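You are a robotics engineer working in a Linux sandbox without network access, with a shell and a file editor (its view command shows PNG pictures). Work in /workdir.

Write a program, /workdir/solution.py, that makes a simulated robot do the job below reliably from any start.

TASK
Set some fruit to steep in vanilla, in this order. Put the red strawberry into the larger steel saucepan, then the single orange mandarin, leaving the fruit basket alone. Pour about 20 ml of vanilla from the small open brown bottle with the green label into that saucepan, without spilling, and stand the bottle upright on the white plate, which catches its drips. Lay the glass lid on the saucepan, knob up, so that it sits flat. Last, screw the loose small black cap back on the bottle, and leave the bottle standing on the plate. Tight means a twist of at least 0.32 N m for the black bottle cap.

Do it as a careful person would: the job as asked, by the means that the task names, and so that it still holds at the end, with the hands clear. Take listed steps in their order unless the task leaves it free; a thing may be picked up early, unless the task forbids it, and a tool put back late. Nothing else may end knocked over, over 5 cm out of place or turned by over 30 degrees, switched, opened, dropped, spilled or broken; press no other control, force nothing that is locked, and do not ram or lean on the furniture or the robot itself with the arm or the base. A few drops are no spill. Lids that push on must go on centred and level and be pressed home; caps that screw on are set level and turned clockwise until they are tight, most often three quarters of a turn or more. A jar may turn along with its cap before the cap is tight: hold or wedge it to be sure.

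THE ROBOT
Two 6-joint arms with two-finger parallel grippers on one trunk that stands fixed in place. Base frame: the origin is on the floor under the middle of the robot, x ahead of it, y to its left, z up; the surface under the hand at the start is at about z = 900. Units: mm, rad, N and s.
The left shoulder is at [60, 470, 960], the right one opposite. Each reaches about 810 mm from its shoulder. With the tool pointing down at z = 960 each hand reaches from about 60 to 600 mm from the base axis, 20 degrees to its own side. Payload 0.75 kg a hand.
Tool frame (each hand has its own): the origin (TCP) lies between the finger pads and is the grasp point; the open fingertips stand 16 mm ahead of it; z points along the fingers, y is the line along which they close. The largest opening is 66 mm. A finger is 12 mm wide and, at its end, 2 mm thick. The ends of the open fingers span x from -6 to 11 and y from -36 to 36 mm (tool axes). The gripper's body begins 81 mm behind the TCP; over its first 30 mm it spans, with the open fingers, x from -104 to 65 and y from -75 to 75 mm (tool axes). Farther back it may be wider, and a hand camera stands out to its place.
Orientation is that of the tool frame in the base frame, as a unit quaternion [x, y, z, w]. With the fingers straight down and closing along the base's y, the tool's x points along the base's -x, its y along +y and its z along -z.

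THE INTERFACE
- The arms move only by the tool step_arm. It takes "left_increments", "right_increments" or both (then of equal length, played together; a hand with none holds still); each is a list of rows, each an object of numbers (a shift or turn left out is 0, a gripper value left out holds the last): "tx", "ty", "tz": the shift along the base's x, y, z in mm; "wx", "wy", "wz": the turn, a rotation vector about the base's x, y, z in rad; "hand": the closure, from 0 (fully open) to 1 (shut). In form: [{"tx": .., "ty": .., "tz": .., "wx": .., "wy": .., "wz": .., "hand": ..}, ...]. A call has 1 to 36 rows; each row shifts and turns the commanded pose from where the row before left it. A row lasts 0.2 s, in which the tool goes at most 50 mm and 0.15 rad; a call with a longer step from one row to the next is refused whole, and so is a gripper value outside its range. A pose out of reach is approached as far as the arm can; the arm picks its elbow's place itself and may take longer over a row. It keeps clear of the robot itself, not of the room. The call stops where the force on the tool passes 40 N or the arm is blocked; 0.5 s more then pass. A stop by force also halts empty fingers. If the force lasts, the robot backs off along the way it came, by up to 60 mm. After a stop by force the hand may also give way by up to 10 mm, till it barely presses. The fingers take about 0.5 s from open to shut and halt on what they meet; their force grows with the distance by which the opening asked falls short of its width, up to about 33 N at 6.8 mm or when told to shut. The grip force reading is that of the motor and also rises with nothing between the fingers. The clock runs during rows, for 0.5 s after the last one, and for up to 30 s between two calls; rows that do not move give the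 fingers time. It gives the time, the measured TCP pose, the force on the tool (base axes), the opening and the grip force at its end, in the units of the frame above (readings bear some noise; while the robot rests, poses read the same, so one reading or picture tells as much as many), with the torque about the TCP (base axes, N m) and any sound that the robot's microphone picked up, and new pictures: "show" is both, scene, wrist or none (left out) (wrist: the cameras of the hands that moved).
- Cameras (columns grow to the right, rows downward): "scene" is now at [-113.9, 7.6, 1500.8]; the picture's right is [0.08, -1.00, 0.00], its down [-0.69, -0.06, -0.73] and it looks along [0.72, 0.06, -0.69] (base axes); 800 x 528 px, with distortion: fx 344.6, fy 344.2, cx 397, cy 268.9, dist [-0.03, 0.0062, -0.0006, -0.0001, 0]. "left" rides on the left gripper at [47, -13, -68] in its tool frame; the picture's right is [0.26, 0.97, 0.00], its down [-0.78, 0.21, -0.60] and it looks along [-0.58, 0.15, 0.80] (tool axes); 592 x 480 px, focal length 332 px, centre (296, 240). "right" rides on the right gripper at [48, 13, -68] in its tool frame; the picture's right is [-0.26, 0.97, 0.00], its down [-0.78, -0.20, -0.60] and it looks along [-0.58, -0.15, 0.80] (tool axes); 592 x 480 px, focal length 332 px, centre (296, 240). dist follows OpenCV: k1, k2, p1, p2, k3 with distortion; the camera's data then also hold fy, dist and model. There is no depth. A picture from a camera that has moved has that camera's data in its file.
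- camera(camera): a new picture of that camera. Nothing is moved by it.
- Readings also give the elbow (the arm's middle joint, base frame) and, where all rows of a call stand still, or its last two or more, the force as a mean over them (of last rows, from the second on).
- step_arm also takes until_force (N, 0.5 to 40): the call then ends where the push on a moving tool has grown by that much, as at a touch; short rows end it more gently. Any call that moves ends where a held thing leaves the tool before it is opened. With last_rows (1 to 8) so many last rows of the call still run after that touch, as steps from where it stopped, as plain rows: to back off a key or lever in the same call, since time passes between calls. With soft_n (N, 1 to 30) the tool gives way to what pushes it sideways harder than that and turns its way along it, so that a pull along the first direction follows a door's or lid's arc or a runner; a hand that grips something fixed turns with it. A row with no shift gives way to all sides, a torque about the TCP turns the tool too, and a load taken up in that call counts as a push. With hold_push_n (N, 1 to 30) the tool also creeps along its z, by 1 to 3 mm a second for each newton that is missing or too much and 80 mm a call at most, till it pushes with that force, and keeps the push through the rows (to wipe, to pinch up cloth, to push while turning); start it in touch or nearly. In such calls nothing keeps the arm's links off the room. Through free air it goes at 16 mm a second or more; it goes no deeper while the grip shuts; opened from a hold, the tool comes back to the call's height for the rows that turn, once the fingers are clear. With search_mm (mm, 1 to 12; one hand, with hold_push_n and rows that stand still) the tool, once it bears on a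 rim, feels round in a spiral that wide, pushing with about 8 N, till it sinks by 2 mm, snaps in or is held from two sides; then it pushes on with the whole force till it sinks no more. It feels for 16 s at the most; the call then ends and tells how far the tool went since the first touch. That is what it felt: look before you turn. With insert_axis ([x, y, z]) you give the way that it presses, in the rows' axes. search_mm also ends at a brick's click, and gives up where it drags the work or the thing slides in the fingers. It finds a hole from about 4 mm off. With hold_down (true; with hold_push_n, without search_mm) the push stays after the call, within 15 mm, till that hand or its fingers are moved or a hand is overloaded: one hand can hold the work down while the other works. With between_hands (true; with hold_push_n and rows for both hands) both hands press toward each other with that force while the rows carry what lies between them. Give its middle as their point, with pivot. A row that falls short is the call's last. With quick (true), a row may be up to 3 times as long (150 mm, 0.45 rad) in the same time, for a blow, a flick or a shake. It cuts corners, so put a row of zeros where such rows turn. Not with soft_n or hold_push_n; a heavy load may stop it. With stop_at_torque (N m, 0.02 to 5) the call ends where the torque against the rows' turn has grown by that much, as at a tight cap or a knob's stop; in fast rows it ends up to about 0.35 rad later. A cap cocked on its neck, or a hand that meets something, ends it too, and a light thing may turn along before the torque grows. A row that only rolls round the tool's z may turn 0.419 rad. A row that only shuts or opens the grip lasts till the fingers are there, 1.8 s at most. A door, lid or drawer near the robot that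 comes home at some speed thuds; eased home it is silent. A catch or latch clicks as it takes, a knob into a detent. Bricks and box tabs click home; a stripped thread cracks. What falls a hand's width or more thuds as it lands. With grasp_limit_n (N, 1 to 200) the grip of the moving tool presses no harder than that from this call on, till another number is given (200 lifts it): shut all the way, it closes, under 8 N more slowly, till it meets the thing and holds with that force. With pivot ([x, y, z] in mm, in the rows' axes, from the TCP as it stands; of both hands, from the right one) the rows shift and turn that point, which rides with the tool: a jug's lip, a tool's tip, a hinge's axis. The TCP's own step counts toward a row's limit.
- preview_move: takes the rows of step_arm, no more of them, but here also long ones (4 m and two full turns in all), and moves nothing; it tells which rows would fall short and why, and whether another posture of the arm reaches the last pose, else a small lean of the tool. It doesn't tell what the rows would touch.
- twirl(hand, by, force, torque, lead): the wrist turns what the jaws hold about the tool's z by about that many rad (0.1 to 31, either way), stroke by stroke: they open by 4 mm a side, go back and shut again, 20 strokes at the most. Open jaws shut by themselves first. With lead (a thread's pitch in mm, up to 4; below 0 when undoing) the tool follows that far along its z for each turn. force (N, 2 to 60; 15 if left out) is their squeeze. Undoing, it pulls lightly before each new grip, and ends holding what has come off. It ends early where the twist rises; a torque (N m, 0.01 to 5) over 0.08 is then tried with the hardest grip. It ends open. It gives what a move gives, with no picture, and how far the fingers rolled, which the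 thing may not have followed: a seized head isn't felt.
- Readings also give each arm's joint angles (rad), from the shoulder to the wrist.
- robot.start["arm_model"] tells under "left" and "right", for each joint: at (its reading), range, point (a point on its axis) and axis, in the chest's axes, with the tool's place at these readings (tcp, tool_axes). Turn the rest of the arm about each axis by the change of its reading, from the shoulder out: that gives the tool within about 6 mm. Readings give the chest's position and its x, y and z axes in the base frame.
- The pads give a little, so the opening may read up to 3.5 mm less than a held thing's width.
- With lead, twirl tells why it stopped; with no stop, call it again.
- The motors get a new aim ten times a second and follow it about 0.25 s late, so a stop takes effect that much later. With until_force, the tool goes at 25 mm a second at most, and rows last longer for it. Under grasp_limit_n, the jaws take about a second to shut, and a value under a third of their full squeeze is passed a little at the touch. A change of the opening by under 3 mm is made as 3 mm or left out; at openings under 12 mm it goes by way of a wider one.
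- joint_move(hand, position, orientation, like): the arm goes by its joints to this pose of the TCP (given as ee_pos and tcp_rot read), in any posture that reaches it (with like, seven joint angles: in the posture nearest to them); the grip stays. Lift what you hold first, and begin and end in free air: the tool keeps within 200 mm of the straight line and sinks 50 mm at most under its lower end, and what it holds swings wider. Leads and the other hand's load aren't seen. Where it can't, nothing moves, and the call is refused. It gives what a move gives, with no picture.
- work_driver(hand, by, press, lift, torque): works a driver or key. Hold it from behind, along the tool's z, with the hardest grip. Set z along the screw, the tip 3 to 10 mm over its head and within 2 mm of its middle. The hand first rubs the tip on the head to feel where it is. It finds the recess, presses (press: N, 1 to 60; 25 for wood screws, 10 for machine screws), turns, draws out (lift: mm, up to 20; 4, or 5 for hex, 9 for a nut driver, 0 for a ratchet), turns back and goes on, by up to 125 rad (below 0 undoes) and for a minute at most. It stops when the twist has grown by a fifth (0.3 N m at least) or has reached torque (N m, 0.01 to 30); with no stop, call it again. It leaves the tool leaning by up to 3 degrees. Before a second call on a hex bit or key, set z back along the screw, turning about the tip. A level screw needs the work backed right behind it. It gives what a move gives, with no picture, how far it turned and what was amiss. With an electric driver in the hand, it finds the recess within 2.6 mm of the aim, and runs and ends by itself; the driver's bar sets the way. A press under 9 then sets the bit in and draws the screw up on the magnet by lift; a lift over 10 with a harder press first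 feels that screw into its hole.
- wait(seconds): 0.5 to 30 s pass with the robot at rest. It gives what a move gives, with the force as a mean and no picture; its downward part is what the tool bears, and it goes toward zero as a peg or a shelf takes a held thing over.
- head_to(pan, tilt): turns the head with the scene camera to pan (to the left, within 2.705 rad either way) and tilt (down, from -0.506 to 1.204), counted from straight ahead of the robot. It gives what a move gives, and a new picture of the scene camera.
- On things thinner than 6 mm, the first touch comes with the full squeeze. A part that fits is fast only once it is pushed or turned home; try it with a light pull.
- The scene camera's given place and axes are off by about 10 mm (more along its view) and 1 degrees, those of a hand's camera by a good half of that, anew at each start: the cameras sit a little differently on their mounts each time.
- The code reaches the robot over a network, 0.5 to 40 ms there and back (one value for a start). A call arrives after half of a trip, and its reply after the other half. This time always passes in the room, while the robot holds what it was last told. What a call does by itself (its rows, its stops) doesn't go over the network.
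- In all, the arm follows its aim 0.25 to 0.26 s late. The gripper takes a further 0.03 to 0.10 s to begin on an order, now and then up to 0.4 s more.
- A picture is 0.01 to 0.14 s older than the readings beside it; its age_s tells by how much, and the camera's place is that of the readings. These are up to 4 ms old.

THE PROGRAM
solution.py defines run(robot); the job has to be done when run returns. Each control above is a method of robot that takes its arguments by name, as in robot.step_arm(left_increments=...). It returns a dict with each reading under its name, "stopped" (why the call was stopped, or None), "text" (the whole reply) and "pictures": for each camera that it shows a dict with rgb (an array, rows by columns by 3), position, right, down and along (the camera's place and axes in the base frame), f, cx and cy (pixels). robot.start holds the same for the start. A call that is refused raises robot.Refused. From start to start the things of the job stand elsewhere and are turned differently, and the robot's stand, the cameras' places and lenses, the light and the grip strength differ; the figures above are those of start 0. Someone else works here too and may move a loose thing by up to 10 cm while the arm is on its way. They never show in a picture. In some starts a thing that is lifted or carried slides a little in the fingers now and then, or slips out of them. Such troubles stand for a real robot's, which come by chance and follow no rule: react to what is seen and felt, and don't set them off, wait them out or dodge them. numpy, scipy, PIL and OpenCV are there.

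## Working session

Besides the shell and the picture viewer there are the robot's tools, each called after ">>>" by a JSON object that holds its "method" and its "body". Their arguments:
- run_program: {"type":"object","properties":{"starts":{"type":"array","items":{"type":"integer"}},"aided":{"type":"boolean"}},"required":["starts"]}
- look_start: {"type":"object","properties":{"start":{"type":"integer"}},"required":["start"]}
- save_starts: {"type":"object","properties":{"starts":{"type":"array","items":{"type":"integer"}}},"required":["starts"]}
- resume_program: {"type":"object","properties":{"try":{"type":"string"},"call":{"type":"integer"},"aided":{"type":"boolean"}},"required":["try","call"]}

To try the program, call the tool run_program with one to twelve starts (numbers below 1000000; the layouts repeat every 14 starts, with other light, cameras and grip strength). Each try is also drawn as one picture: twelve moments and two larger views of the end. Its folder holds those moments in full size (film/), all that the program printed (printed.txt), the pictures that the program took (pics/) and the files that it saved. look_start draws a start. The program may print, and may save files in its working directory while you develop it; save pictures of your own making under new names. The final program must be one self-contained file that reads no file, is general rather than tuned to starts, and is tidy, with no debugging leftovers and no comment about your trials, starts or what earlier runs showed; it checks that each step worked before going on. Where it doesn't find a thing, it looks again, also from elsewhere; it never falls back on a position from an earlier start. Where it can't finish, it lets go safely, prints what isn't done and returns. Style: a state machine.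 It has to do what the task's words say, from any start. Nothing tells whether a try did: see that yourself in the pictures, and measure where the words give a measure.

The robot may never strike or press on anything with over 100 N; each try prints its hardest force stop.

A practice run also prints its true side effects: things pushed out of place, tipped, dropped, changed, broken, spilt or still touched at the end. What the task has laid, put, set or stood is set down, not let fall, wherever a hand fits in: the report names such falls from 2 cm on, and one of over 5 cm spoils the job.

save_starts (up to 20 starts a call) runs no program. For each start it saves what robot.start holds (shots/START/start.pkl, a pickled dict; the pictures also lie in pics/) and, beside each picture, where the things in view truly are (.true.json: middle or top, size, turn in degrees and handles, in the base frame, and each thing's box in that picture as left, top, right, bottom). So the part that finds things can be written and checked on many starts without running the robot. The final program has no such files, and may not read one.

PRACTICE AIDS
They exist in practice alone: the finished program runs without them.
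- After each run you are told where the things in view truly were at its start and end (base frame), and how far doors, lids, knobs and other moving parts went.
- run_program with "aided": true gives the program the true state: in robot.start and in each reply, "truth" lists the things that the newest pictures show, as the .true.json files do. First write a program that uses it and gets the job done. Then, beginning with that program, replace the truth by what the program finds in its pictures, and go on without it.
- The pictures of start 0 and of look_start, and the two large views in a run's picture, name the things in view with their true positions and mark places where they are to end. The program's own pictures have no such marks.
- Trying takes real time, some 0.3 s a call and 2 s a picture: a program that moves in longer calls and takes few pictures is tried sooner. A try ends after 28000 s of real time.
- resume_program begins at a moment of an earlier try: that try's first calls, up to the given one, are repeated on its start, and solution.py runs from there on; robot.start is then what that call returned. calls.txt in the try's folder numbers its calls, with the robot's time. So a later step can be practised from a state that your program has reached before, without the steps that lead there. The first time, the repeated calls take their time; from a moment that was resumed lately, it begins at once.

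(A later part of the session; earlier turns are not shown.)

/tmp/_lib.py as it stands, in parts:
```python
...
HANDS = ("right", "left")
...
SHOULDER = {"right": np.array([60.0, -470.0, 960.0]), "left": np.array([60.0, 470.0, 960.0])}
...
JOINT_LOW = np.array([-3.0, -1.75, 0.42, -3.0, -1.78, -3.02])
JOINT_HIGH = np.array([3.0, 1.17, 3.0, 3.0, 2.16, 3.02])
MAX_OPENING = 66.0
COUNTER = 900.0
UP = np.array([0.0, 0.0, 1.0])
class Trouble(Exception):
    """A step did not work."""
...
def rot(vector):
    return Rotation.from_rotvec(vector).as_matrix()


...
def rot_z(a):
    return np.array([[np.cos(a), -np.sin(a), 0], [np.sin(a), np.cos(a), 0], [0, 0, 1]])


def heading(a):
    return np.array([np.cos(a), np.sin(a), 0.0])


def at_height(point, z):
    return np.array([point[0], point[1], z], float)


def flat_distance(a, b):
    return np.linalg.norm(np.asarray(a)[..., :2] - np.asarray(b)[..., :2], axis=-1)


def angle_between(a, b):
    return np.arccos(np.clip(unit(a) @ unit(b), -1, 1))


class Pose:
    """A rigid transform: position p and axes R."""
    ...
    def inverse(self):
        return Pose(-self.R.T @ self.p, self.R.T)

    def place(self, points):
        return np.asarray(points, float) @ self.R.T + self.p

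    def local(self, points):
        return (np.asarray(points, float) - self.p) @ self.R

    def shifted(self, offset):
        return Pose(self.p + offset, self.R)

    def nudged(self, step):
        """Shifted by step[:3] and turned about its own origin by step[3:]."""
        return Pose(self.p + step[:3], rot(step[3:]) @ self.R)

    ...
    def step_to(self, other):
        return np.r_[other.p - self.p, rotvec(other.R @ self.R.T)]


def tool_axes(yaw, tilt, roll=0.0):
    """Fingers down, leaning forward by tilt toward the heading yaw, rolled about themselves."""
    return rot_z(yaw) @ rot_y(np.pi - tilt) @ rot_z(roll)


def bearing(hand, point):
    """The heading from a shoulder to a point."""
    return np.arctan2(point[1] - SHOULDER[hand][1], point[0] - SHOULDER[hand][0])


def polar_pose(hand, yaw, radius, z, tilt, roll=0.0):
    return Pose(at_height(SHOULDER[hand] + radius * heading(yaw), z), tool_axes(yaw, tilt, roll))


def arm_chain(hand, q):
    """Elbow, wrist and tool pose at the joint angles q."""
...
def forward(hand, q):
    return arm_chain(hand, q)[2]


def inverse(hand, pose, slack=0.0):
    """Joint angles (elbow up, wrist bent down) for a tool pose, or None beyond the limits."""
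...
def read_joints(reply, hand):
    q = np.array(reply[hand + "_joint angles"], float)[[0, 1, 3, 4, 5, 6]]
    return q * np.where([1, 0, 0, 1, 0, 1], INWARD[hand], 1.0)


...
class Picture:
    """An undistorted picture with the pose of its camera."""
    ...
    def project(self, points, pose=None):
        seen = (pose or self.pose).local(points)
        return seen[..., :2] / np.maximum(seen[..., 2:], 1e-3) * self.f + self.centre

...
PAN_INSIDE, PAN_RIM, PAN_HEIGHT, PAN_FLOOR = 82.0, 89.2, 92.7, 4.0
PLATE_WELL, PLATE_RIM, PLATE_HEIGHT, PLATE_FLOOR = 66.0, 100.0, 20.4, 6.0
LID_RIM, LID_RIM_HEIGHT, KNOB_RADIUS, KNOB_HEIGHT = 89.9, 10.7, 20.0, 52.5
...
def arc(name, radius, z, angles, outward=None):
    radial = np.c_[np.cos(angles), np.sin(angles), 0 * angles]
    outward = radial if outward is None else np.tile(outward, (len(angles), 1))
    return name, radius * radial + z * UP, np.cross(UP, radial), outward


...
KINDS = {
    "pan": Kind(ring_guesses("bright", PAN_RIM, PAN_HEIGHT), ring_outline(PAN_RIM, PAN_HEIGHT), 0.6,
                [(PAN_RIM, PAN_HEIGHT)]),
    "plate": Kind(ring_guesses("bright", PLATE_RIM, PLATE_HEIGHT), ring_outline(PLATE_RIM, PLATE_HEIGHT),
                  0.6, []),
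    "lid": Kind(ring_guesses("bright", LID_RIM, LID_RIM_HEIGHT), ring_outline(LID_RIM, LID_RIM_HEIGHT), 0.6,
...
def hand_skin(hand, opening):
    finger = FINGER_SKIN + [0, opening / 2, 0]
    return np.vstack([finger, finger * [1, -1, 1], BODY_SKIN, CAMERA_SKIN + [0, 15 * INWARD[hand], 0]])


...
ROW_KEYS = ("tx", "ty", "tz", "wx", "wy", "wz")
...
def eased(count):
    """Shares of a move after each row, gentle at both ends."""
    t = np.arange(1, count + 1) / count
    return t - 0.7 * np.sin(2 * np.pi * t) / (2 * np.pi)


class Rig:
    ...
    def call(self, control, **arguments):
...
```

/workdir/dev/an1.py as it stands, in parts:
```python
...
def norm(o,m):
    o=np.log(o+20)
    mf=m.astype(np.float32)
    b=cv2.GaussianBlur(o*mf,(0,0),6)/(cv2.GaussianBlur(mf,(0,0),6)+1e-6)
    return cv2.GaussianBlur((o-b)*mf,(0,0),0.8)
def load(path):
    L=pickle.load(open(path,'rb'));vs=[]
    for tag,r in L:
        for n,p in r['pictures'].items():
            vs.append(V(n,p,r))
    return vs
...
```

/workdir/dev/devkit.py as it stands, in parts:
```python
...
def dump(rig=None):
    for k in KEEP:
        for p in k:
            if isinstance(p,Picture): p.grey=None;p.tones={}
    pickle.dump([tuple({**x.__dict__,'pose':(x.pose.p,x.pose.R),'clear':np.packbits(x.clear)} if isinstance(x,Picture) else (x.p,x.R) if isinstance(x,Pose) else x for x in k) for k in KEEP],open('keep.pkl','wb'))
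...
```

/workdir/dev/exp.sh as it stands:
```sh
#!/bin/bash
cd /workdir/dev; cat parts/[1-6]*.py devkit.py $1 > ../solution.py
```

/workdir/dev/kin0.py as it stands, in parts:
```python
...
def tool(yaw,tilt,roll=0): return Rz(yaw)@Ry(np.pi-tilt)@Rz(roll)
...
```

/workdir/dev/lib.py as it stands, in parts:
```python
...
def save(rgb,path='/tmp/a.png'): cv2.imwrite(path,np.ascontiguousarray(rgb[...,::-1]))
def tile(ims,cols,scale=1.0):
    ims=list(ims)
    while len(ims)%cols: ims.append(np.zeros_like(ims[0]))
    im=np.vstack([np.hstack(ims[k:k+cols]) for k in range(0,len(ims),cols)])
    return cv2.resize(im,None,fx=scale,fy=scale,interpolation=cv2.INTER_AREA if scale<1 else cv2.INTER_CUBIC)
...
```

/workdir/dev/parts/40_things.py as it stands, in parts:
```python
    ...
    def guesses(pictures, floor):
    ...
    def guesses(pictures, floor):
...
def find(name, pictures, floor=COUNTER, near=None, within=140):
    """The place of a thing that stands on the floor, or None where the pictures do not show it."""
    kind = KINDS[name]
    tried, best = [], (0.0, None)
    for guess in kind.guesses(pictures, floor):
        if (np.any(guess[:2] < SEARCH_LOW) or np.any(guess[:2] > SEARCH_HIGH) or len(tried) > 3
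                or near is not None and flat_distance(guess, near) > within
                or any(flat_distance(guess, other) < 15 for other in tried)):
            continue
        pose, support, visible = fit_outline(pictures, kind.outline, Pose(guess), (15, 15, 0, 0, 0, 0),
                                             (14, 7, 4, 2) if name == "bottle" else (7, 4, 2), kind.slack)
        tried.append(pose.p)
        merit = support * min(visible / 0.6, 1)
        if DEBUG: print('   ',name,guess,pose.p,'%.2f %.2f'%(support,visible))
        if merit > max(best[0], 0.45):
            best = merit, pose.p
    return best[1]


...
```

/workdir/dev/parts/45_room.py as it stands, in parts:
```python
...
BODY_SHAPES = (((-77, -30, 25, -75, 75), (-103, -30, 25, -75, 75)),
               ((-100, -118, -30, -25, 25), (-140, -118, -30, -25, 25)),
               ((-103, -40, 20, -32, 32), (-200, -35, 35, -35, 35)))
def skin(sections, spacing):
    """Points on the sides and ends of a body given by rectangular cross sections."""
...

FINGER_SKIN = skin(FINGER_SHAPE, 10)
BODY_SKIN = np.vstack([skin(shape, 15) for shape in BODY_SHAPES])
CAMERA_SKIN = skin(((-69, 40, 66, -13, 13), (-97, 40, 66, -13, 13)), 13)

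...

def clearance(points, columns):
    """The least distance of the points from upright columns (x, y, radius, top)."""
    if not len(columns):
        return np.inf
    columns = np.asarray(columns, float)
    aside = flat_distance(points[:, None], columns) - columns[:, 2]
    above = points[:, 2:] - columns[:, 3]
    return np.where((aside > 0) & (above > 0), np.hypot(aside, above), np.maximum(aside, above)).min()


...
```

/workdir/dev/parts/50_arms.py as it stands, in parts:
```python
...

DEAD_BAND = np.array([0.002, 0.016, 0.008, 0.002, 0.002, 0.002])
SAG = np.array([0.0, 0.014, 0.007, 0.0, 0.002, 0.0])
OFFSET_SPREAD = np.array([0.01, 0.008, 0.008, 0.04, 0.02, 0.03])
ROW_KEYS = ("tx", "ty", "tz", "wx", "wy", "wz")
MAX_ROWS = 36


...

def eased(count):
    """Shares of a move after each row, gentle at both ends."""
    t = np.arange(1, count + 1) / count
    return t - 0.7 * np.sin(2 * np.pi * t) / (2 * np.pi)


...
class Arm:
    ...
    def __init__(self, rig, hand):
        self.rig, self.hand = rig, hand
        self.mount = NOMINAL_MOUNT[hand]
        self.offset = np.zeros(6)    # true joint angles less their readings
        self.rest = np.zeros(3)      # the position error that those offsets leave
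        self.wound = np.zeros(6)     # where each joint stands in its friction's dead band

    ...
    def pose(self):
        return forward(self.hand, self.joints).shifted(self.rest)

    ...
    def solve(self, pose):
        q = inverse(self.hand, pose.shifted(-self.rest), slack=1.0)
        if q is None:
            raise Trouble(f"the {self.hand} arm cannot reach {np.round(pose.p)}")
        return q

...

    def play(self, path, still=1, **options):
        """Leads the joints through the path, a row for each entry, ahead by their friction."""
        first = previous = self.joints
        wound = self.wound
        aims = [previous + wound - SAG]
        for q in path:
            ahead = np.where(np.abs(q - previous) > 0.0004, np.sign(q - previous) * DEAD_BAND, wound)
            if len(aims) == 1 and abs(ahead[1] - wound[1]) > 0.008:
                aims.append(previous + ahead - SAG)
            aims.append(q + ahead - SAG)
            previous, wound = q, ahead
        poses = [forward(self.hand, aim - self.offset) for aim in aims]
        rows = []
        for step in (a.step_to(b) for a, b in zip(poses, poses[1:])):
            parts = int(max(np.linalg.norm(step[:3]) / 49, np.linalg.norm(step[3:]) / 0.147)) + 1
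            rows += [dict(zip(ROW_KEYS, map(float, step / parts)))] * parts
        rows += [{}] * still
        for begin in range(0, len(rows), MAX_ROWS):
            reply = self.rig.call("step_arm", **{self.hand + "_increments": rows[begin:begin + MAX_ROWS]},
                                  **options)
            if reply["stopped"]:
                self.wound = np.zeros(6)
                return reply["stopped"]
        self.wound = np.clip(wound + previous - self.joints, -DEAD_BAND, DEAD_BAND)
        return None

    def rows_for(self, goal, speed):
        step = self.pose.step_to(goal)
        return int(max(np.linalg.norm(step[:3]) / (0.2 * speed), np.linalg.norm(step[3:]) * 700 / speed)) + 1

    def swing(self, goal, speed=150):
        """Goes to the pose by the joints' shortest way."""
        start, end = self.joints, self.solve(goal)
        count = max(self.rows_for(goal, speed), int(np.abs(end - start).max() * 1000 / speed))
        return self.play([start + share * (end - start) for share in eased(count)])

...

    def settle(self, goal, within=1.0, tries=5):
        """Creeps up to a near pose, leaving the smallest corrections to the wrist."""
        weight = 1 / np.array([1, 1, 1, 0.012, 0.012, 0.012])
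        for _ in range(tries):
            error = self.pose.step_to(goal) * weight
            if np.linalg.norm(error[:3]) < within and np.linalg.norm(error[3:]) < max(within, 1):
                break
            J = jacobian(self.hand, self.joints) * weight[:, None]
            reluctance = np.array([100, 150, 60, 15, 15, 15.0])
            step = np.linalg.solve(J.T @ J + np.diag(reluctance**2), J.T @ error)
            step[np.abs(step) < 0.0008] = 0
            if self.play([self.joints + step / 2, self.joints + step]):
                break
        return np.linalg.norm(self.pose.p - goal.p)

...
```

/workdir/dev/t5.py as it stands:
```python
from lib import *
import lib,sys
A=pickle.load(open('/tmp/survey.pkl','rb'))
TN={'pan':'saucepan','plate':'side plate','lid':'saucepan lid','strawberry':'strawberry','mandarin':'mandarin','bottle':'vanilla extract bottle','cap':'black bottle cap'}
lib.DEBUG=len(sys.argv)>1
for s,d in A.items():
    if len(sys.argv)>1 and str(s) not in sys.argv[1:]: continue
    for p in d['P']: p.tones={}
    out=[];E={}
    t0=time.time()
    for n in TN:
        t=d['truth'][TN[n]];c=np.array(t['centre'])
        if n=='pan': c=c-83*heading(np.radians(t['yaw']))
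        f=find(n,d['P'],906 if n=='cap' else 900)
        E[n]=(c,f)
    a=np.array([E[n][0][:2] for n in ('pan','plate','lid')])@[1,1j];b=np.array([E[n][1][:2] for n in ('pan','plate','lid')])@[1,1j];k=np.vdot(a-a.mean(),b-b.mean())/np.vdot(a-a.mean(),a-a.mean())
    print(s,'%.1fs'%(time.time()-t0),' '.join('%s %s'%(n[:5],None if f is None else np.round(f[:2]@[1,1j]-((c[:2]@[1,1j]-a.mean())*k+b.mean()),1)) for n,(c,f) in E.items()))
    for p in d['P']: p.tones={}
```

View /tmp/a.png

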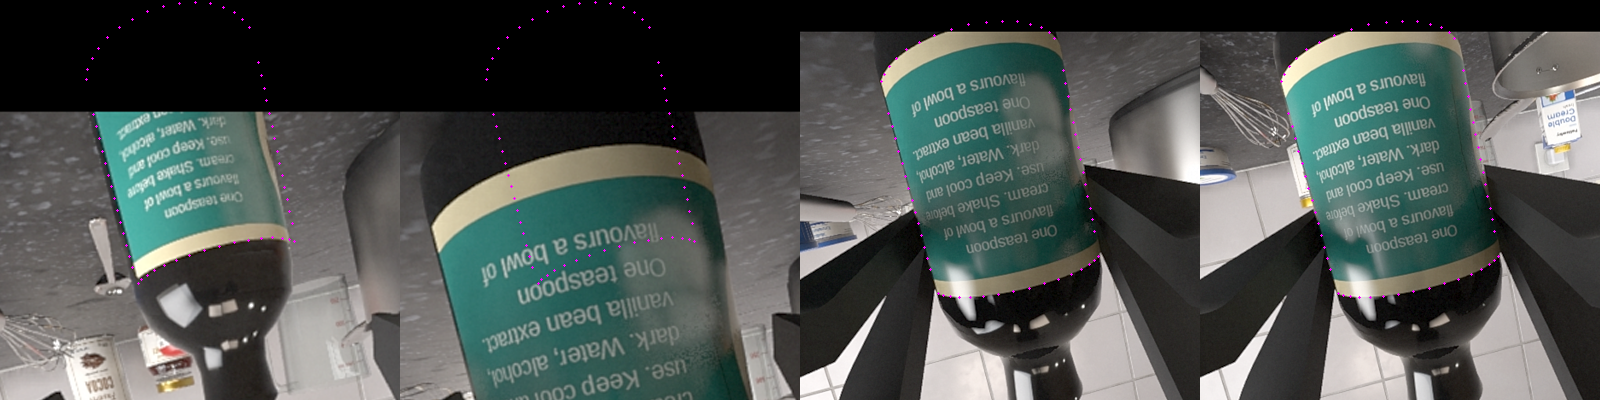

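```bash
cd /workdir/dev
cat > e7.py <<'E'
def body(rig,spy):
    cmd={h:Pose(spy.start[h+'_ee_pos'],Rotation.from_quat(spy.start[h+'_tcp_rot']).as_matrix()) for h in HANDS}
    qc={h:inverse(h,cmd[h]) for h in HANDS};log=[]
    def go(q,n,still=1):
        rows={h:[] for h in HANDS}
        for h in HANDS:
            qq=q*([1,1,1,1,1,1] if h=='right' else np.array([-1,1,1,-1,1,-1]))
            for s in eased(n):
                p=forward(h,qc[h]+s*(qq-qc[h]));rows[h].append(dict(zip(ROW_KEYS,map(float,cmd[h].step_to(p)))));cmd[h]=p
            qc[h]=qq;rows[h]+=[{}]*still
        r=rig.call('step_arm',left_increments=rows['left'],right_increments=rows['right'])
        log.append({h:(qc[h].copy(),read_joints(r,h)) for h in HANDS})
    for r,z,t,dy in ((300,1100,0,0),(430,1040,0,0),(510,1050,0,0),(690,1080,0.9,0),(450,1060,1.05,0.5)):
        p=polar_pose('right',0.3,r,z,t);p=Pose(p.p,rot_z(-dy)@p.R);q=inverse('right',p);go(q,30)
        amp=np.array([.0015,.005,.003,.002,.002,.002])
        for k in list(range(1,7))+list(range(5,-8,-1))+list(range(-6,7)): go(q+k*amp,1)
    pickle.dump(log,open('band.pkl','wb'))
E
./exp.sh e7.py
```

```text
(no output)
```

>>> {"method": "run_program", "body": {"starts": [3,20], "aided": true}}

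```text
start 3: the program ran to its end; ended at 182 s after 165 calls; force stops 0; side effects: none; picture: runs/011_start3/film.png
truly, at the start (base frame, mm): strawberry middle [320.0, -243.0, 922.0], turned -131.0 degrees; saucepan middle [693.0, 30.0, 949.0], turned 0.0 degrees; mandarin middle [566.0, 181.0, 923.0], turned 89.0 degrees; vanilla extract bottle middle [500.0, -159.0, 962.0], turned 170.0 degrees; side plate middle [395.0, -10.0, 910.0], turned -90.0 degrees; saucepan lid middle [371.0, 237.0, 929.0], turned 81.0 degrees; silicone spatula middle [430.0, 500.0, 906.0], turned -90.0 degrees; ramekin middle [650.0, -410.0, 923.0], turned -90.0 degrees; hob power key middle [644.0, 505.0, 903.0], slid to -0.0 (shut 0.0, open 2.0); hob plus key middle [644.0, 542.0, 903.0], slid to -0.0 (shut 0.0, open 2.0); hob minus key middle [644.0, 570.0, 903.0], slid to -0.0 (shut 0.0, open 2.0)
truly, at the end (base frame, mm): strawberry middle [320.0, -243.0, 922.0], turned -131.0 degrees; saucepan middle [693.0, 30.0, 949.0], turned 0.0 degrees; mandarin middle [566.0, 181.0, 923.0], turned 89.0 degrees; vanilla extract bottle middle [500.0, -159.0, 962.0], turned 170.0 degrees; side plate middle [395.0, -10.0, 910.0], turned -90.0 degrees; saucepan lid middle [371.0, 237.0, 929.0], turned 81.0 degrees; silicone spatula middle [430.0, 500.0, 906.0], turned -90.0 degrees; ramekin middle [650.0, -410.0, 923.0], turned -90.0 degrees; whisk middle [730.0, -290.0, 927.0], turned 3.0 degrees; hob power key middle [644.0, 505.0, 903.0], slid to -0.0 (shut 0.0, open 2.0); measuring cup middle [704.0, 253.0, 928.0], turned -125.0 degrees; hob plus key middle [644.0, 542.0, 903.0], slid to -0.0 (shut 0.0, open 2.0); top baking drawer middle [495.0,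 365.0, 756.0], slid to 0.0 (shut 0.0, open 380.0); teaspoon middle [680.0, -200.0, 907.0], turned -4.0 degrees; hob minus key middle [644.0, 570.0, 903.0], slid to -0.0 (shut 0.0, open 2.0); black bottle cap middle [395.0, -62.0, 914.0], turned -90.0 degrees
truly, parts that move: hob power key slides from 0 (shut) to 2 (open) mm: -0 at the start, -0 to -0 on the way, -0 at the end; hob plus key slides from 0 (shut) to 2 (open) mm: -0 at the start, -0 to -0 on the way, -0 at the end; hob minus key slides from 0 (shut) to 2 (open) mm: -0 at the start, -0 to -0 on the way, -0 at the end; top baking drawer slides from 0 (shut) to 380 (open) mm: 0 at the start, 0 to 0 on the way, 0 at the end; back right ring key slides from 0 (shut) to 2 (open) mm: -0 at the start, -0 to -0 on the way, -0 at the end; dial turns from 0 (shut) to 355 (open) degrees: 0 at the start, 0 to 0 on the way, 0 at the end
real 283 s

start 20: the program ran to its end; ended at 182 s after 165 calls; force stops 0; side effects: none; picture: runs/011_start20/film.png
truly, at the start (base frame, mm): strawberry middle [356.0, -222.0, 922.0], turned -83.0 degrees; saucepan middle [693.0, 80.0, 949.0], turned 0.0 degrees; mandarin middle [555.0, 316.0, 923.0], turned -46.0 degrees; vanilla extract bottle middle [525.0, -216.0, 962.0], turned 75.0 degrees; side plate middle [360.0, 42.0, 910.0], turned 92.0 degrees; saucepan lid middle [387.0, 278.0, 929.0], turned -170.0 degrees; silicone spatula middle [430.0, 550.0, 906.0], turned -90.0 degrees; hob power key middle [644.0, 555.0, 903.0], slid to -0.0 (shut 0.0, open 2.0); ramekin middle [650.0, -360.0, 923.0], turned -90.0 degrees; hob plus key middle [644.0, 592.0, 903.0], slid to -0.0 (shut 0.0, open 2.0); top baking drawer middle [495.0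, 415.0, 756.0], slid to 0.0 (shut 0.0, open 380.0); black bottle cap middle [358.0, 94.0, 914.0], turned 92.0 degrees
truly, at the end (base frame, mm): strawberry middle [356.0, -222.0, 922.0], turned -83.0 degrees; saucepan middle [693.0, 80.0, 949.0], turned 0.0 degrees; mandarin middle [555.0, 316.0, 923.0], turned -46.0 degrees; vanilla extract bottle middle [525.0, -216.0, 962.0], turned 75.0 degrees; side plate middle [360.0, 42.0, 910.0], turned 92.0 degrees; saucepan lid middle [387.0, 278.0, 929.0], turned -170.0 degrees; ramekin middle [650.0, -360.0, 923.0], turned -90.0 degrees; silicone spatula middle [430.0, 550.0, 906.0], turned -90.0 degrees; measuring cup middle [704.0, 303.0, 928.0], turned -125.0 degrees; whisk middle [730.0, -240.0, 927.0], turned 3.0 degrees; top baking drawer middle [495.0, 415.0, 756.0], slid to 0.0 (shut 0.0, open 380.0); hob power key middle [644.0, 555.0, 903.0], slid to -0.0 (shut 0.0, open 2.0); black bottle cap middle [358.0, 94.0, 914.0], turned 92.0 degrees; hob plus key middle [644.0, 592.0, 903.0], slid to -0.0 (shut 0.0, open 2.0); ramekin middle [780.0, -370.0, 923.0], turned -90.0 degrees; teaspoon middle [680.0, -150.0, 907.0], turned -4.0 degrees
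truly, parts that move: hob power key slides from 0 (shut) to 2 (open) mm: -0 at the start, -0 to -0 on the way, -0 at the end; hob plus key slides from 0 (shut) to 2 (open) mm: -0 at the start, -0 to -0 on the way, -0 at the end; top baking drawer slides from 0 (shut) to 380 (open) mm: 0 at the start, 0 to 0 on the way, 0 at the end; hob minus key slides from 0 (shut) to 2 (open) mm: -0 at the start, -0 to -0 on the way, -0 at the end; back right ring key slides from 0 (shut) to 2 (open) mm: -0 at the start, -0 to -0 on the way, -0 at the end; dial turns from 0 (shut) to 355 (open) degrees: 0 at the start, 0 to 0 on the way, 0 at the end
real 276 s
```

```bash
cd /workdir/dev; python3 - <<'E'
from lib import *
for run in sorted(glob.glob('../runs/011*')):
    L=pickle.load(open(run+'/band.pkl','rb'))
    for h in HANDS:
        C=np.array([l[h][0] for l in L]).reshape(5,-1,6);M=np.array([l[h][1] for l in L]).reshape(5,-1,6);E=(M-C)*1000
        for i in range(5):
            up=E[i,-3:].mean(0);dn=E[i,17:20].mean(0)
            print(run[-7:],h[0],i,'half',np.round((dn-up)/2,1),'mid',np.round((dn+up)/2,1))
        if h=='right' and run.endswith('3'):
            for i in (0,2):
                for j in (0,1,2,4): print(j,np.round((M[i,:,j]-C[i,0,j])*1000).astype(int).tolist())
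E
```

```text
start20 r 0 half [ 1.3 12.2  6.2  2.2  1.8  1.8] mid [-1.3  3.4  4.7  2.5 -0.2 -2.2]
start20 r 1 half [ 1.9 17.5  5.5  2.   2.7  4.2] mid [-0.2 10.4 12.2  1.  -4.8  1.2]
start20 r 2 half [ 1.8 18.8  0.5  1.8  0.8  3.3] mid [ -1.1  10.1  24.    0.8 -13.2  -0.3]
start20 r 3 half [ 1.4 22.2 -0.8  3.2  1.8 -0.3] mid [ -1.4  14.8  33.4   1.2 -18.6  -1.7]
start20 r 4 half [ 2.9 15.3  5.7 -1.5  3.3  3.5] mid [  2.6   8.2  11.7 -11.7  -0.3  12.5]
start20 l 0 half [-2.3 13.2  6.5 -2.   3.  -1.5] mid [ 0.9  4.4  4.   0.   0.6 -0.8]
start20 l 1 half [-2.9 18.2  5.  -0.2  3.8 -5. ] mid [ 0.2  9.  12.   0.5 -6.  -0. ]
start20 l 2 half [-1.3 20.5 -0.5 -1.8  2.2 -5. ] mid [ -0.1  12.4  18.7   1.5 -10.5   2. ]
start20 l 3 half [-1.6 20.2  3.  -4.7 -0.2 -0.2] mid [  0.3  15.8  28.2   2.  -15.9  -0.5]
start20 l 4 half [-2.9 14.7  4.8 -0.8  3.7 -2. ] mid [-2.9  8.2 11.5  8.3  3.1 -7.7]
_start3 r 0 half [-0.4 16.   5.8  4.7  3.2  1. ] mid [-1.6  8.3  2.   0.3  1.8 -1. ]
_start3 r 1 half [ 1.8 20.8  3.7  1.   2.8  1.2] mid [-1.1 11.  10.   0.  -3.6  0.8]
_start3 r 2 half [ 1.8 23.5 -4.8 -0.2  2.8  1.8] mid [-0.1 17.1 15.7 -0.5 -8.2 -2.5]
_start3 r 3 half [ 1.6 25.3 -1.   3.3  3.  -1.3] mid [ -0.3  18.3  22.9  -1.7 -13.1   1. ]
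_start3 r 4 half [ 3.4 18.2  2.8  3.7  5.2 -2.2] mid [ 2.8  9.4 12.5 -8.2  3.2  8.8]
0 [-3, -2, 2, 4, 5, 5, 5, 5, 5, 5, 5, 2, -2, -2, -2, -3, -7, -9, -10, -14, -12, -12, -12, -9, -7, -3, -3, -3, 0, 4, 5, 5, 9]
1 [-5, -2, 3, 5, 14, 17, 19, 19, 19, 19, 19, 19, 19, 19, 12, 8, 3, -2, -5, -11, -11, -11, -11, -11, -11, -11, -11, -4, 0, 5, 14, 15, 22]
2 [-6, -6, 0, 3, 5, 10, 17, 17, 17, 15, 14, 7, 7, 3, 1, 1, -4, -6, -11, -13, -13, -13, -13, -9, -9, -6, 0, 5, 7, 8, 8, 12, 14]
4 [7, 7, 5, 5, 9, 11, 11, 11, 11, 11, 7, 7, 4, 4, 0, -2, -5, -7, -7, -8, -12, -12, -12, -12, -7, -2, -2, -2, -2, 0, 7, 7, 11]
0 [2, 2, 2, 2, 4, 4, 5, 5, 5, 5, 4, 2, 0, -2, -3, -5, -5, -5, -5, -12, -12, -10, -9, -9, -7, -5, -5, -3, 2, 2, 5, 5, 7]
1 [0, 0, 0, 4, 6, 13, 18, 23, 23, 23, 23, 23, 23, 23, 23, 21, 18, 13, 11, 7, 6, 6, 4, 4, 4, 4, 4, 4, 4, 14, 14, 16, 25]
2 [6, 15, 27, 29, 41, 43, 43, 33, 33, 27, 22, 19, 10, 13, 13, 8, 6, -1, -6, -16, -11, -6, 1, 6, 6, 10, 20, 26, 24, 22, 33, 38, 34]
4 [3, -4, -11, -7, -11, -7, -5, 2, 2, 0, -2, -4, -2, -12, -12, -11, -14, -19, -18, -14, -16, -16, -18, -14, -11, -11, -14, -16, -7, 0, -5, -2, 5]
_start3 l 0 half [-3.8 16.8  6.  -1.   6.3 -2. ] mid [ 2.4  4.8  5.2 -0.7 -1.4  1. ]
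_start3 l 1 half [-2.4 20.   4.3 -2.2  2.2  0.8] mid [ -0.3   9.9  15.4   1.2 -10.6   0.5]
_start3 l 2 half [-2.1 19.7  3.7 -1.3  0.7 -3.5] mid [  0.7   4.6  32.8   0.3 -23.7  -3.5]
_start3 l 3 half [-3.3 24.7 -0.8 -1.2  4.3  0.7] mid [  1.9   8.9  40.1  -1.5 -27.1   1.3]
_start3 l 4 half [-3.4 17.5  5.3 -5.2  5.5  3.3] mid [ -2.8   9.4  12.7  16.3   1.9 -16. ]
```

```bash
cd /workdir/dev
python3 - <<'E'
s=open('parts/50_arms.py').read()
s=s.replace('''DEAD_BAND = np.array([0.002, 0.016, 0.008, 0.002, 0.002, 0.002])
SAG = np.array([0.0, 0.014, 0.007, 0.0, 0.002, 0.0])''','''SAG = np.array([0.0, 0.011, 0.012, 0.0, 0.0, 0.0])''')
s=s.replace('''def eased(count):''','''def dead_band(hand, q):
    """How far each joint's command must lead before the joint overcomes its friction."""
    reach = flat_distance(arm_chain(hand, q)[1], SHOULDER[hand])
    return np.array([0.002, 0.0075 + 0.000026 * reach, 0.0055, 0.002, 0.0025, 0.002])


def eased(count):''')
a=s.index("    def play(");b=s.index("    def rows_for(")
s=s[:a]+'''    def rows_along(self, path):
        """Rows that lead the joints through the path, ahead by their friction."""
        previous, way = self.joints, np.zeros(6)
        aims = [previous + self.wound - SAG]
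        for q in path:
            turning = (np.abs(q - previous) > 0.0004) & (np.sign(q - previous) != way)
            way = np.where(turning, np.sign(q - previous), way)
            jump = 0.85 * turning * (way * dead_band(self.hand, q) - self.wound)
            self.wound = self.wound + jump
            if len(aims) == 1 and abs(jump[1]) > 0.008:
                aims.append(previous + self.wound - SAG)
            aims.append(q + self.wound - SAG)
            previous = q
        poses = [forward(self.hand, aim - self.offset) for aim in aims]
        rows = []
        for step in (a.step_to(b) for a, b in zip(poses, poses[1:])):
            parts = int(max(np.linalg.norm(step[:3]) / 49, np.linalg.norm(step[3:]) / 0.147)) + 1
            rows += [dict(zip(ROW_KEYS, map(float, step / parts)))] * parts
        return rows, way

    def play(self, path, still=1, **options):
        """Moves through the path of joint angles; returns why the move was stopped, or None."""
        first = self.joints
        rows, way = self.rows_along(path)
        rows += [{}] * still
        for begin in range(0, len(rows), MAX_ROWS):
            reply = self.rig.call("step_arm", **{self.hand + "_increments": rows[begin:begin + MAX_ROWS]},
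                                  **options)
            if reply["stopped"]:
                self.wound = np.zeros(6)
                return reply["stopped"]
        band = dead_band(self.hand, self.joints)
        farthest_back = (np.vstack([first, path]) * way).min(0)
        freed = self.joints * way - farthest_back > 0.002
        self.wound = np.where(freed, way * band, np.clip(self.wound + path[-1] - self.joints, -band, band))
        return None

    def move(self, path, **options):
        stopped = self.play(path, **options)
        if stopped:
            raise Trouble(f"the {self.hand} arm was stopped: {stopped}")

'''+s[b:]
a=s.index("    def swing(");b=s.index("    def settle(")
s=s[:a]+'''    def arc_to(self, goal, speed, rise=0.0):
        """The joints' shortest way to the pose, with the shoulder raised by rise in its middle."""
        start, end = self.joints, self.solve(goal)
        count = max(self.rows_for(goal, speed), int((np.abs(end - start) * JOINT_PACE).max() / speed))
        shares = eased(count + int(rise * 2000 / speed))[:, None]
        bump = np.sqrt(np.abs(np.sin(np.pi * shares))) * rise * np.array([0, -1, 0, 0, 0, 0])
        return np.clip(start + shares * (end - start) + bump, JOINT_LOW - 0.15, JOINT_HIGH + 0.03)

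    def swing(self, goal, speed=200):
        self.move(self.arc_to(goal, speed))

    def line_to(self, goal, speed):
        start = self.pose
        step = start.step_to(goal)
        return [self.solve(start.nudged(share * step)) for share in eased(self.rows_for(goal, speed))]

    def line(self, goal, speed=100):
        self.move(self.line_to(goal, speed))

'''+s[b:]
s=s.replace('''            if self.play([self.joints + step / 2, self.joints + step]):
                break
''','''            self.move([self.joints + step])
''')
s=s.replace("MAX_ROWS = 36","MAX_ROWS = 36\nJOINT_PACE = np.array([1500, 1500, 1200, 900, 900, 700])")
s=s.replace("        self.wound = np.zeros(6)     # where","        self.load = None             # the name of the thing held\n        self.held = Pose()           # its pose in the tool frame\n        self.wound = np.zeros(6)     # where")
open('parts/50_arms.py','w').write(s)
s=open('parts/40_things.py').read()
s=s.replace("    for guess in kind.guesses(pictures, floor):","    for guess in ([] if near is None else [at_height(near, floor)]) + kind.guesses(pictures, floor):")
s=s.replace("len(tried) > 3","len(tried) > 4").replace("        tried.append(pose.p)\n","        tried.append(pose.p if support > 0.6 else np.zeros(3))\n")
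open('parts/40_things.py','w').write(s)
E
sed -n '/def settle/,$p' parts/50_arms.py
```

```text
    def settle(self, goal, within=1.0, tries=5):
        """Creeps up to a near pose, leaving the smallest corrections to the wrist."""
        weight = 1 / np.array([1, 1, 1, 0.012, 0.012, 0.012])
        for _ in range(tries):
            error = self.pose.step_to(goal) * weight
            if np.linalg.norm(error[:3]) < within and np.linalg.norm(error[3:]) < max(within, 1):
                break
            J = jacobian(self.hand, self.joints) * weight[:, None]
            reluctance = np.array([100, 150, 60, 15, 15, 15.0])
            step = np.linalg.solve(J.T @ J + np.diag(reluctance**2), J.T @ error)
            step[np.abs(step) < 0.0008] = 0
            self.move([self.joints + step])
        return np.linalg.norm(self.pose.p - goal.p)

    def grip(self, opening, force=200, rows=3):
        """Opens or shuts the fingers; returns the opening at which they come to rest."""
        closure = float(np.clip(1 - opening / MAX_OPENING, 0, 1))
        self.rig.call("step_arm", **{self.hand + "_increments": [{"hand": closure}] + [{}] * rows},
                      grasp_limit_n=force)
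        return self.opening
```

```bash
cd /workdir/dev; python3 - <<'E'
from lib import *
L=pickle.load(open('../runs/004_start0/log.pkl','rb'))
S=[r for t,r in L if t=='side'];print(len(S))
ims=[]
for r in S[:4]:
    p=Picture(r['pictures']['right']);tool=forward('left',read_joints(r,'left'))
    print(tool.local(p.pose.p))
    im=(255*(p.rgb/255.)**0.5).astype(np.uint8)
    for q in p.project(tool.place(hand_skin('left',r['left_gripper_width']))):
        if np.all(np.abs(q)<3000): cv2.circle(im,tuple(int(v) for v in q),0,(255,0,255),-1)
    ims.append(im)
save(tile(ims,2,1.2))
E
```

```text
12
[  46.35 -317.69  -73.64]
[-188.   -258.39  -69.72]
[-316.94  -46.79  -70.38]
[-258.56  190.16  -70.14]
```

View /tmp/a.png

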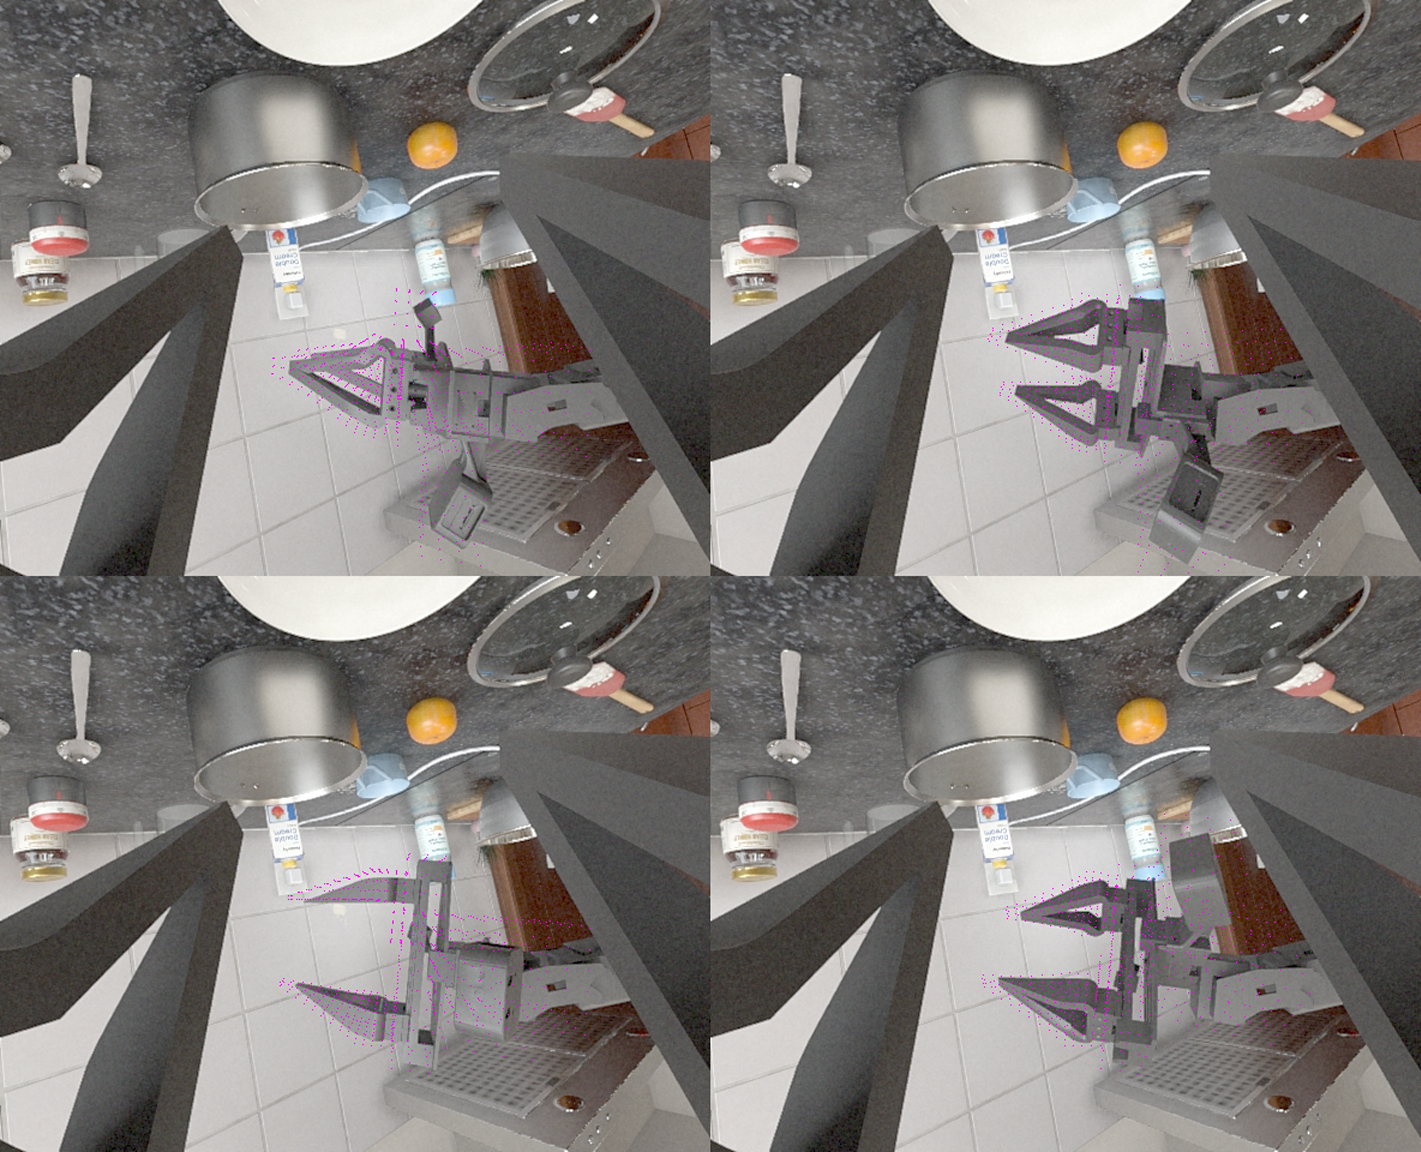

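```bash
cd /workdir/dev; python3 - <<'E'
s=open('parts/45_room.py').read()
s=s.replace("((-100, -118, -30, -25, 25), (-140, -118, -30, -25, 25)),","((-108, -104, -100, -25, 25), (-125, -112, -55, -25, 25), (-140, -119, -40, -25, 25),\n                (-160, -78, -35, -25, 25)),")
s=s.replace("skin(((-69, 40, 66, -13, 13), (-97, 40, 66, -13, 13)), 13)","skin(((-69, 44, 52, -13, 13), (-80, 40, 66, -13, 13), (-96, 48, 58, -13, 13)), 13)")
s=s[:s.index("def clearance(")]+'''def load_skin(name):
    angles = np.linspace(0, 2 * np.pi, 24, endpoint=False)
    return np.vstack([arc("", radius, z, angles)[1] for radius, top in KINDS[name].columns for z in (0, top)])


def strain(hand, pose):
    """How ill a pose suits the arm: stretched out, wrist straight or rolled far. None: out of reach."""
    q = inverse(hand, pose)
    if q is None or q[4] < 0.22:
        return None
    return (4 * max(0.75 - q[2], 0) + 3 * max(0.5 - q[4], 0) + 2 * max(q[4] - 1.9, 0)
            + max(abs(q[3]) - 1.9, 0) + 0.5 * max(abs(q[5]) - 2.2, 0))


class Room:
    """Where the things of the job stand."""

    def __init__(self):
        self.places = {}

    def in_pan(self, point):
        return "pan" in self.places and flat_distance(point, self.places["pan"]) < PAN_INSIDE

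    def on_plate(self, point):
        return "plate" in self.places and flat_distance(point, self.places["plate"]) < PLATE_WELL + 10

    def floor(self, point):
        return COUNTER + (PAN_FLOOR if self.in_pan(point) else PLATE_FLOOR if self.on_plate(point) else 0)

    def above_ground(self, points):
        """The least height of the points over the counter and the plate."""
        radius = flat_distance(points, self.places["plate"])
        plate = np.interp(radius, [PLATE_WELL, PLATE_RIM, PLATE_RIM + 3, PLATE_RIM + 8],
                          [PLATE_FLOOR, PLATE_HEIGHT, PLATE_HEIGHT, 0])
        return (points[:, 2] - COUNTER - plate).min()

    def clearance(self, points, without=()):
        """The least distance of the points from the things, each taken as upright columns."""
        columns = np.array([[*place[:2], radius, place[2] + top] for name, place in self.places.items()
                            if name not in without for radius, top in KINDS[name].columns] + [[0, 0, 0, 0]])
        points = points[points[:, 2] < max(columns[:, 3].max() + 40, points[:, 2].min() + 1)]
        aside = flat_distance(points[:, None], columns) - columns[:, 2]
        above = points[:, 2:] - columns[:, 3]
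        return np.where((aside > 0) & (above > 0), np.hypot(aside, above), np.maximum(aside, above)).min()

    def free_spots(self, name):
        """Places to stand a thing on: first on the plate, then on the counter beside it."""
        plate, radius = self.places["plate"], KINDS[name].columns[0][0]
        offsets = [0, (PLATE_WELL - radius - 2) / 2, PLATE_WELL - radius - 2,
                   PLATE_RIM + radius + 15, PLATE_RIM + radius + 60, PLATE_RIM + radius + 110]
        for offset in offsets:
            for angle in np.linspace(0, 2 * np.pi, 16 if offset else 1, endpoint=False):
                spot = plate + offset * heading(angle)
                spot = at_height(spot, self.floor(spot))
                if (COUNTER_FRONT + radius + 15 < spot[0] < self.places["pan"][0] - 40
                        and self.clearance(spot[None] + UP, [name]) > radius + 10):
                    yield spot
'''
s=s.replace("FINGER_SKIN = skin(","COUNTER_FRONT = 275.0\nFINGER_SKIN = skin(")
open('parts/45_room.py','w').write(s)
E
cat > parts/55_plans.py <<'E'
# ----------------------------------------------------------------------------------------------
# Plans: how to stand at a thing, how to reach into the pan, how to pour, where to look from
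# ----------------------------------------------------------------------------------------------

class Grip:
    """How a thing is held: pinched at this height over its underside, this far ahead of the TCP."""

    def __init__(self, height, depth, width, force, tilts):
        self.height, self.depth, self.width, self.force = height, depth, width, force
        self.tilts = np.radians(tilts)

    def hold(self, tilt):
        """The thing's pose in the tool frame."""
        axes = tool_axes(0, tilt)
        return Pose(self.height * UP - axes @ [3, 0, self.depth], axes).inverse()


GRIPS = {"strawberry": Grip(19, 6, 36, 5, (0, 12, 24, 36, 48)),
         "mandarin": Grip(24, 6, 60, 5, (0, 12, 24, 36, 48)),
         "bottle": Grip(56, 2, 47.5, 200, (70,)),
         "lid": Grip(KNOB_HEIGHT, 5, 38, 200, (0, 15, 30, 40, 48, 55, 60, 65, 70)),
         "cap": Grip(8, 10, 26, 12, (0, 4, 8))}
STANDOFF, LIFT = 55.0, 22.0


class Stance:
    """A tool pose at a thing, with the pose drawn back from it and the one lifted over it."""

    def __init__(self, place, yaw, held):
        self.yaw, self.held, self.cost = yaw, held, 0.0
        self.down = Pose(place, rot_z(yaw)) @ held.inverse()
        self.back = self.down.shifted(-STANDOFF * self.down.R[:, 2])
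        self.up = self.down.shifted(LIFT * UP)

    def at(self, place, held=None):
        return Stance(place, self.yaw, held or self.held)


def plan_stance(room, hand, name, place, held, without=()):
    """The best heading from which to take or put a thing held in this way, or None."""
    skin_open, best = hand_skin(hand, MAX_OPENING), None
    body = skin_open[:, 2] < -60
    for turn in np.linspace(-3, 3, 31):
        stance = Stance(place, bearing(hand, place) + turn, held)
        strains = [strain(hand, stance.down), None, None]
        if strains[0] is not None:
            strains[1:] = strain(hand, stance.back), strain(hand, stance.up)
        if strains[1] is None or strains[2] is None:
            if strains[0] is None or angle_between(stance.down.R[:, 2], -UP) > 0.7:
                continue
            # Where the arm cannot rise with the hand as it is, the hand leans out as it rises.
            lean = -0.15 * np.cross(UP, heading(bearing(hand, place)))
            stance.back = Pose(stance.back.p, rot(lean) @ stance.back.R)
            continue
        stance.cost = max(strains) + 0.1 * abs(turn)
        if best is not None and stance.cost >= best.cost:
            continue
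        points = stance.down.place(skin_open)
        space = min(room.above_ground(points[body]) + 2,
                    room.clearance(np.vstack([points, stance.back.place(skin_open)]), [name, *without]))
        stance.cost += 0.08 * max(20 - space, 0)
        if space > 6 and room.above_ground(points) > 1 and (best is None or stance.cost < best.cost):
            best = stance
    return best


def plan_grasp(room, hand, name, usable=lambda held: True):
    """The best stance from which to take a thing where it stands, or None."""
    best = None
    for tilt in GRIPS[name].tilts:
        if best is not None and best.cost < 1.5 * tilt:
            break
        held = GRIPS[name].hold(tilt)
        stance = plan_stance(room, hand, name, room.places[name], held)
        if stance is not None and usable(held):
            stance.cost += 1.5 * tilt
            best = stance if best is None or stance.cost < best.cost else best
    return best
E
```

```text
(no output)
```

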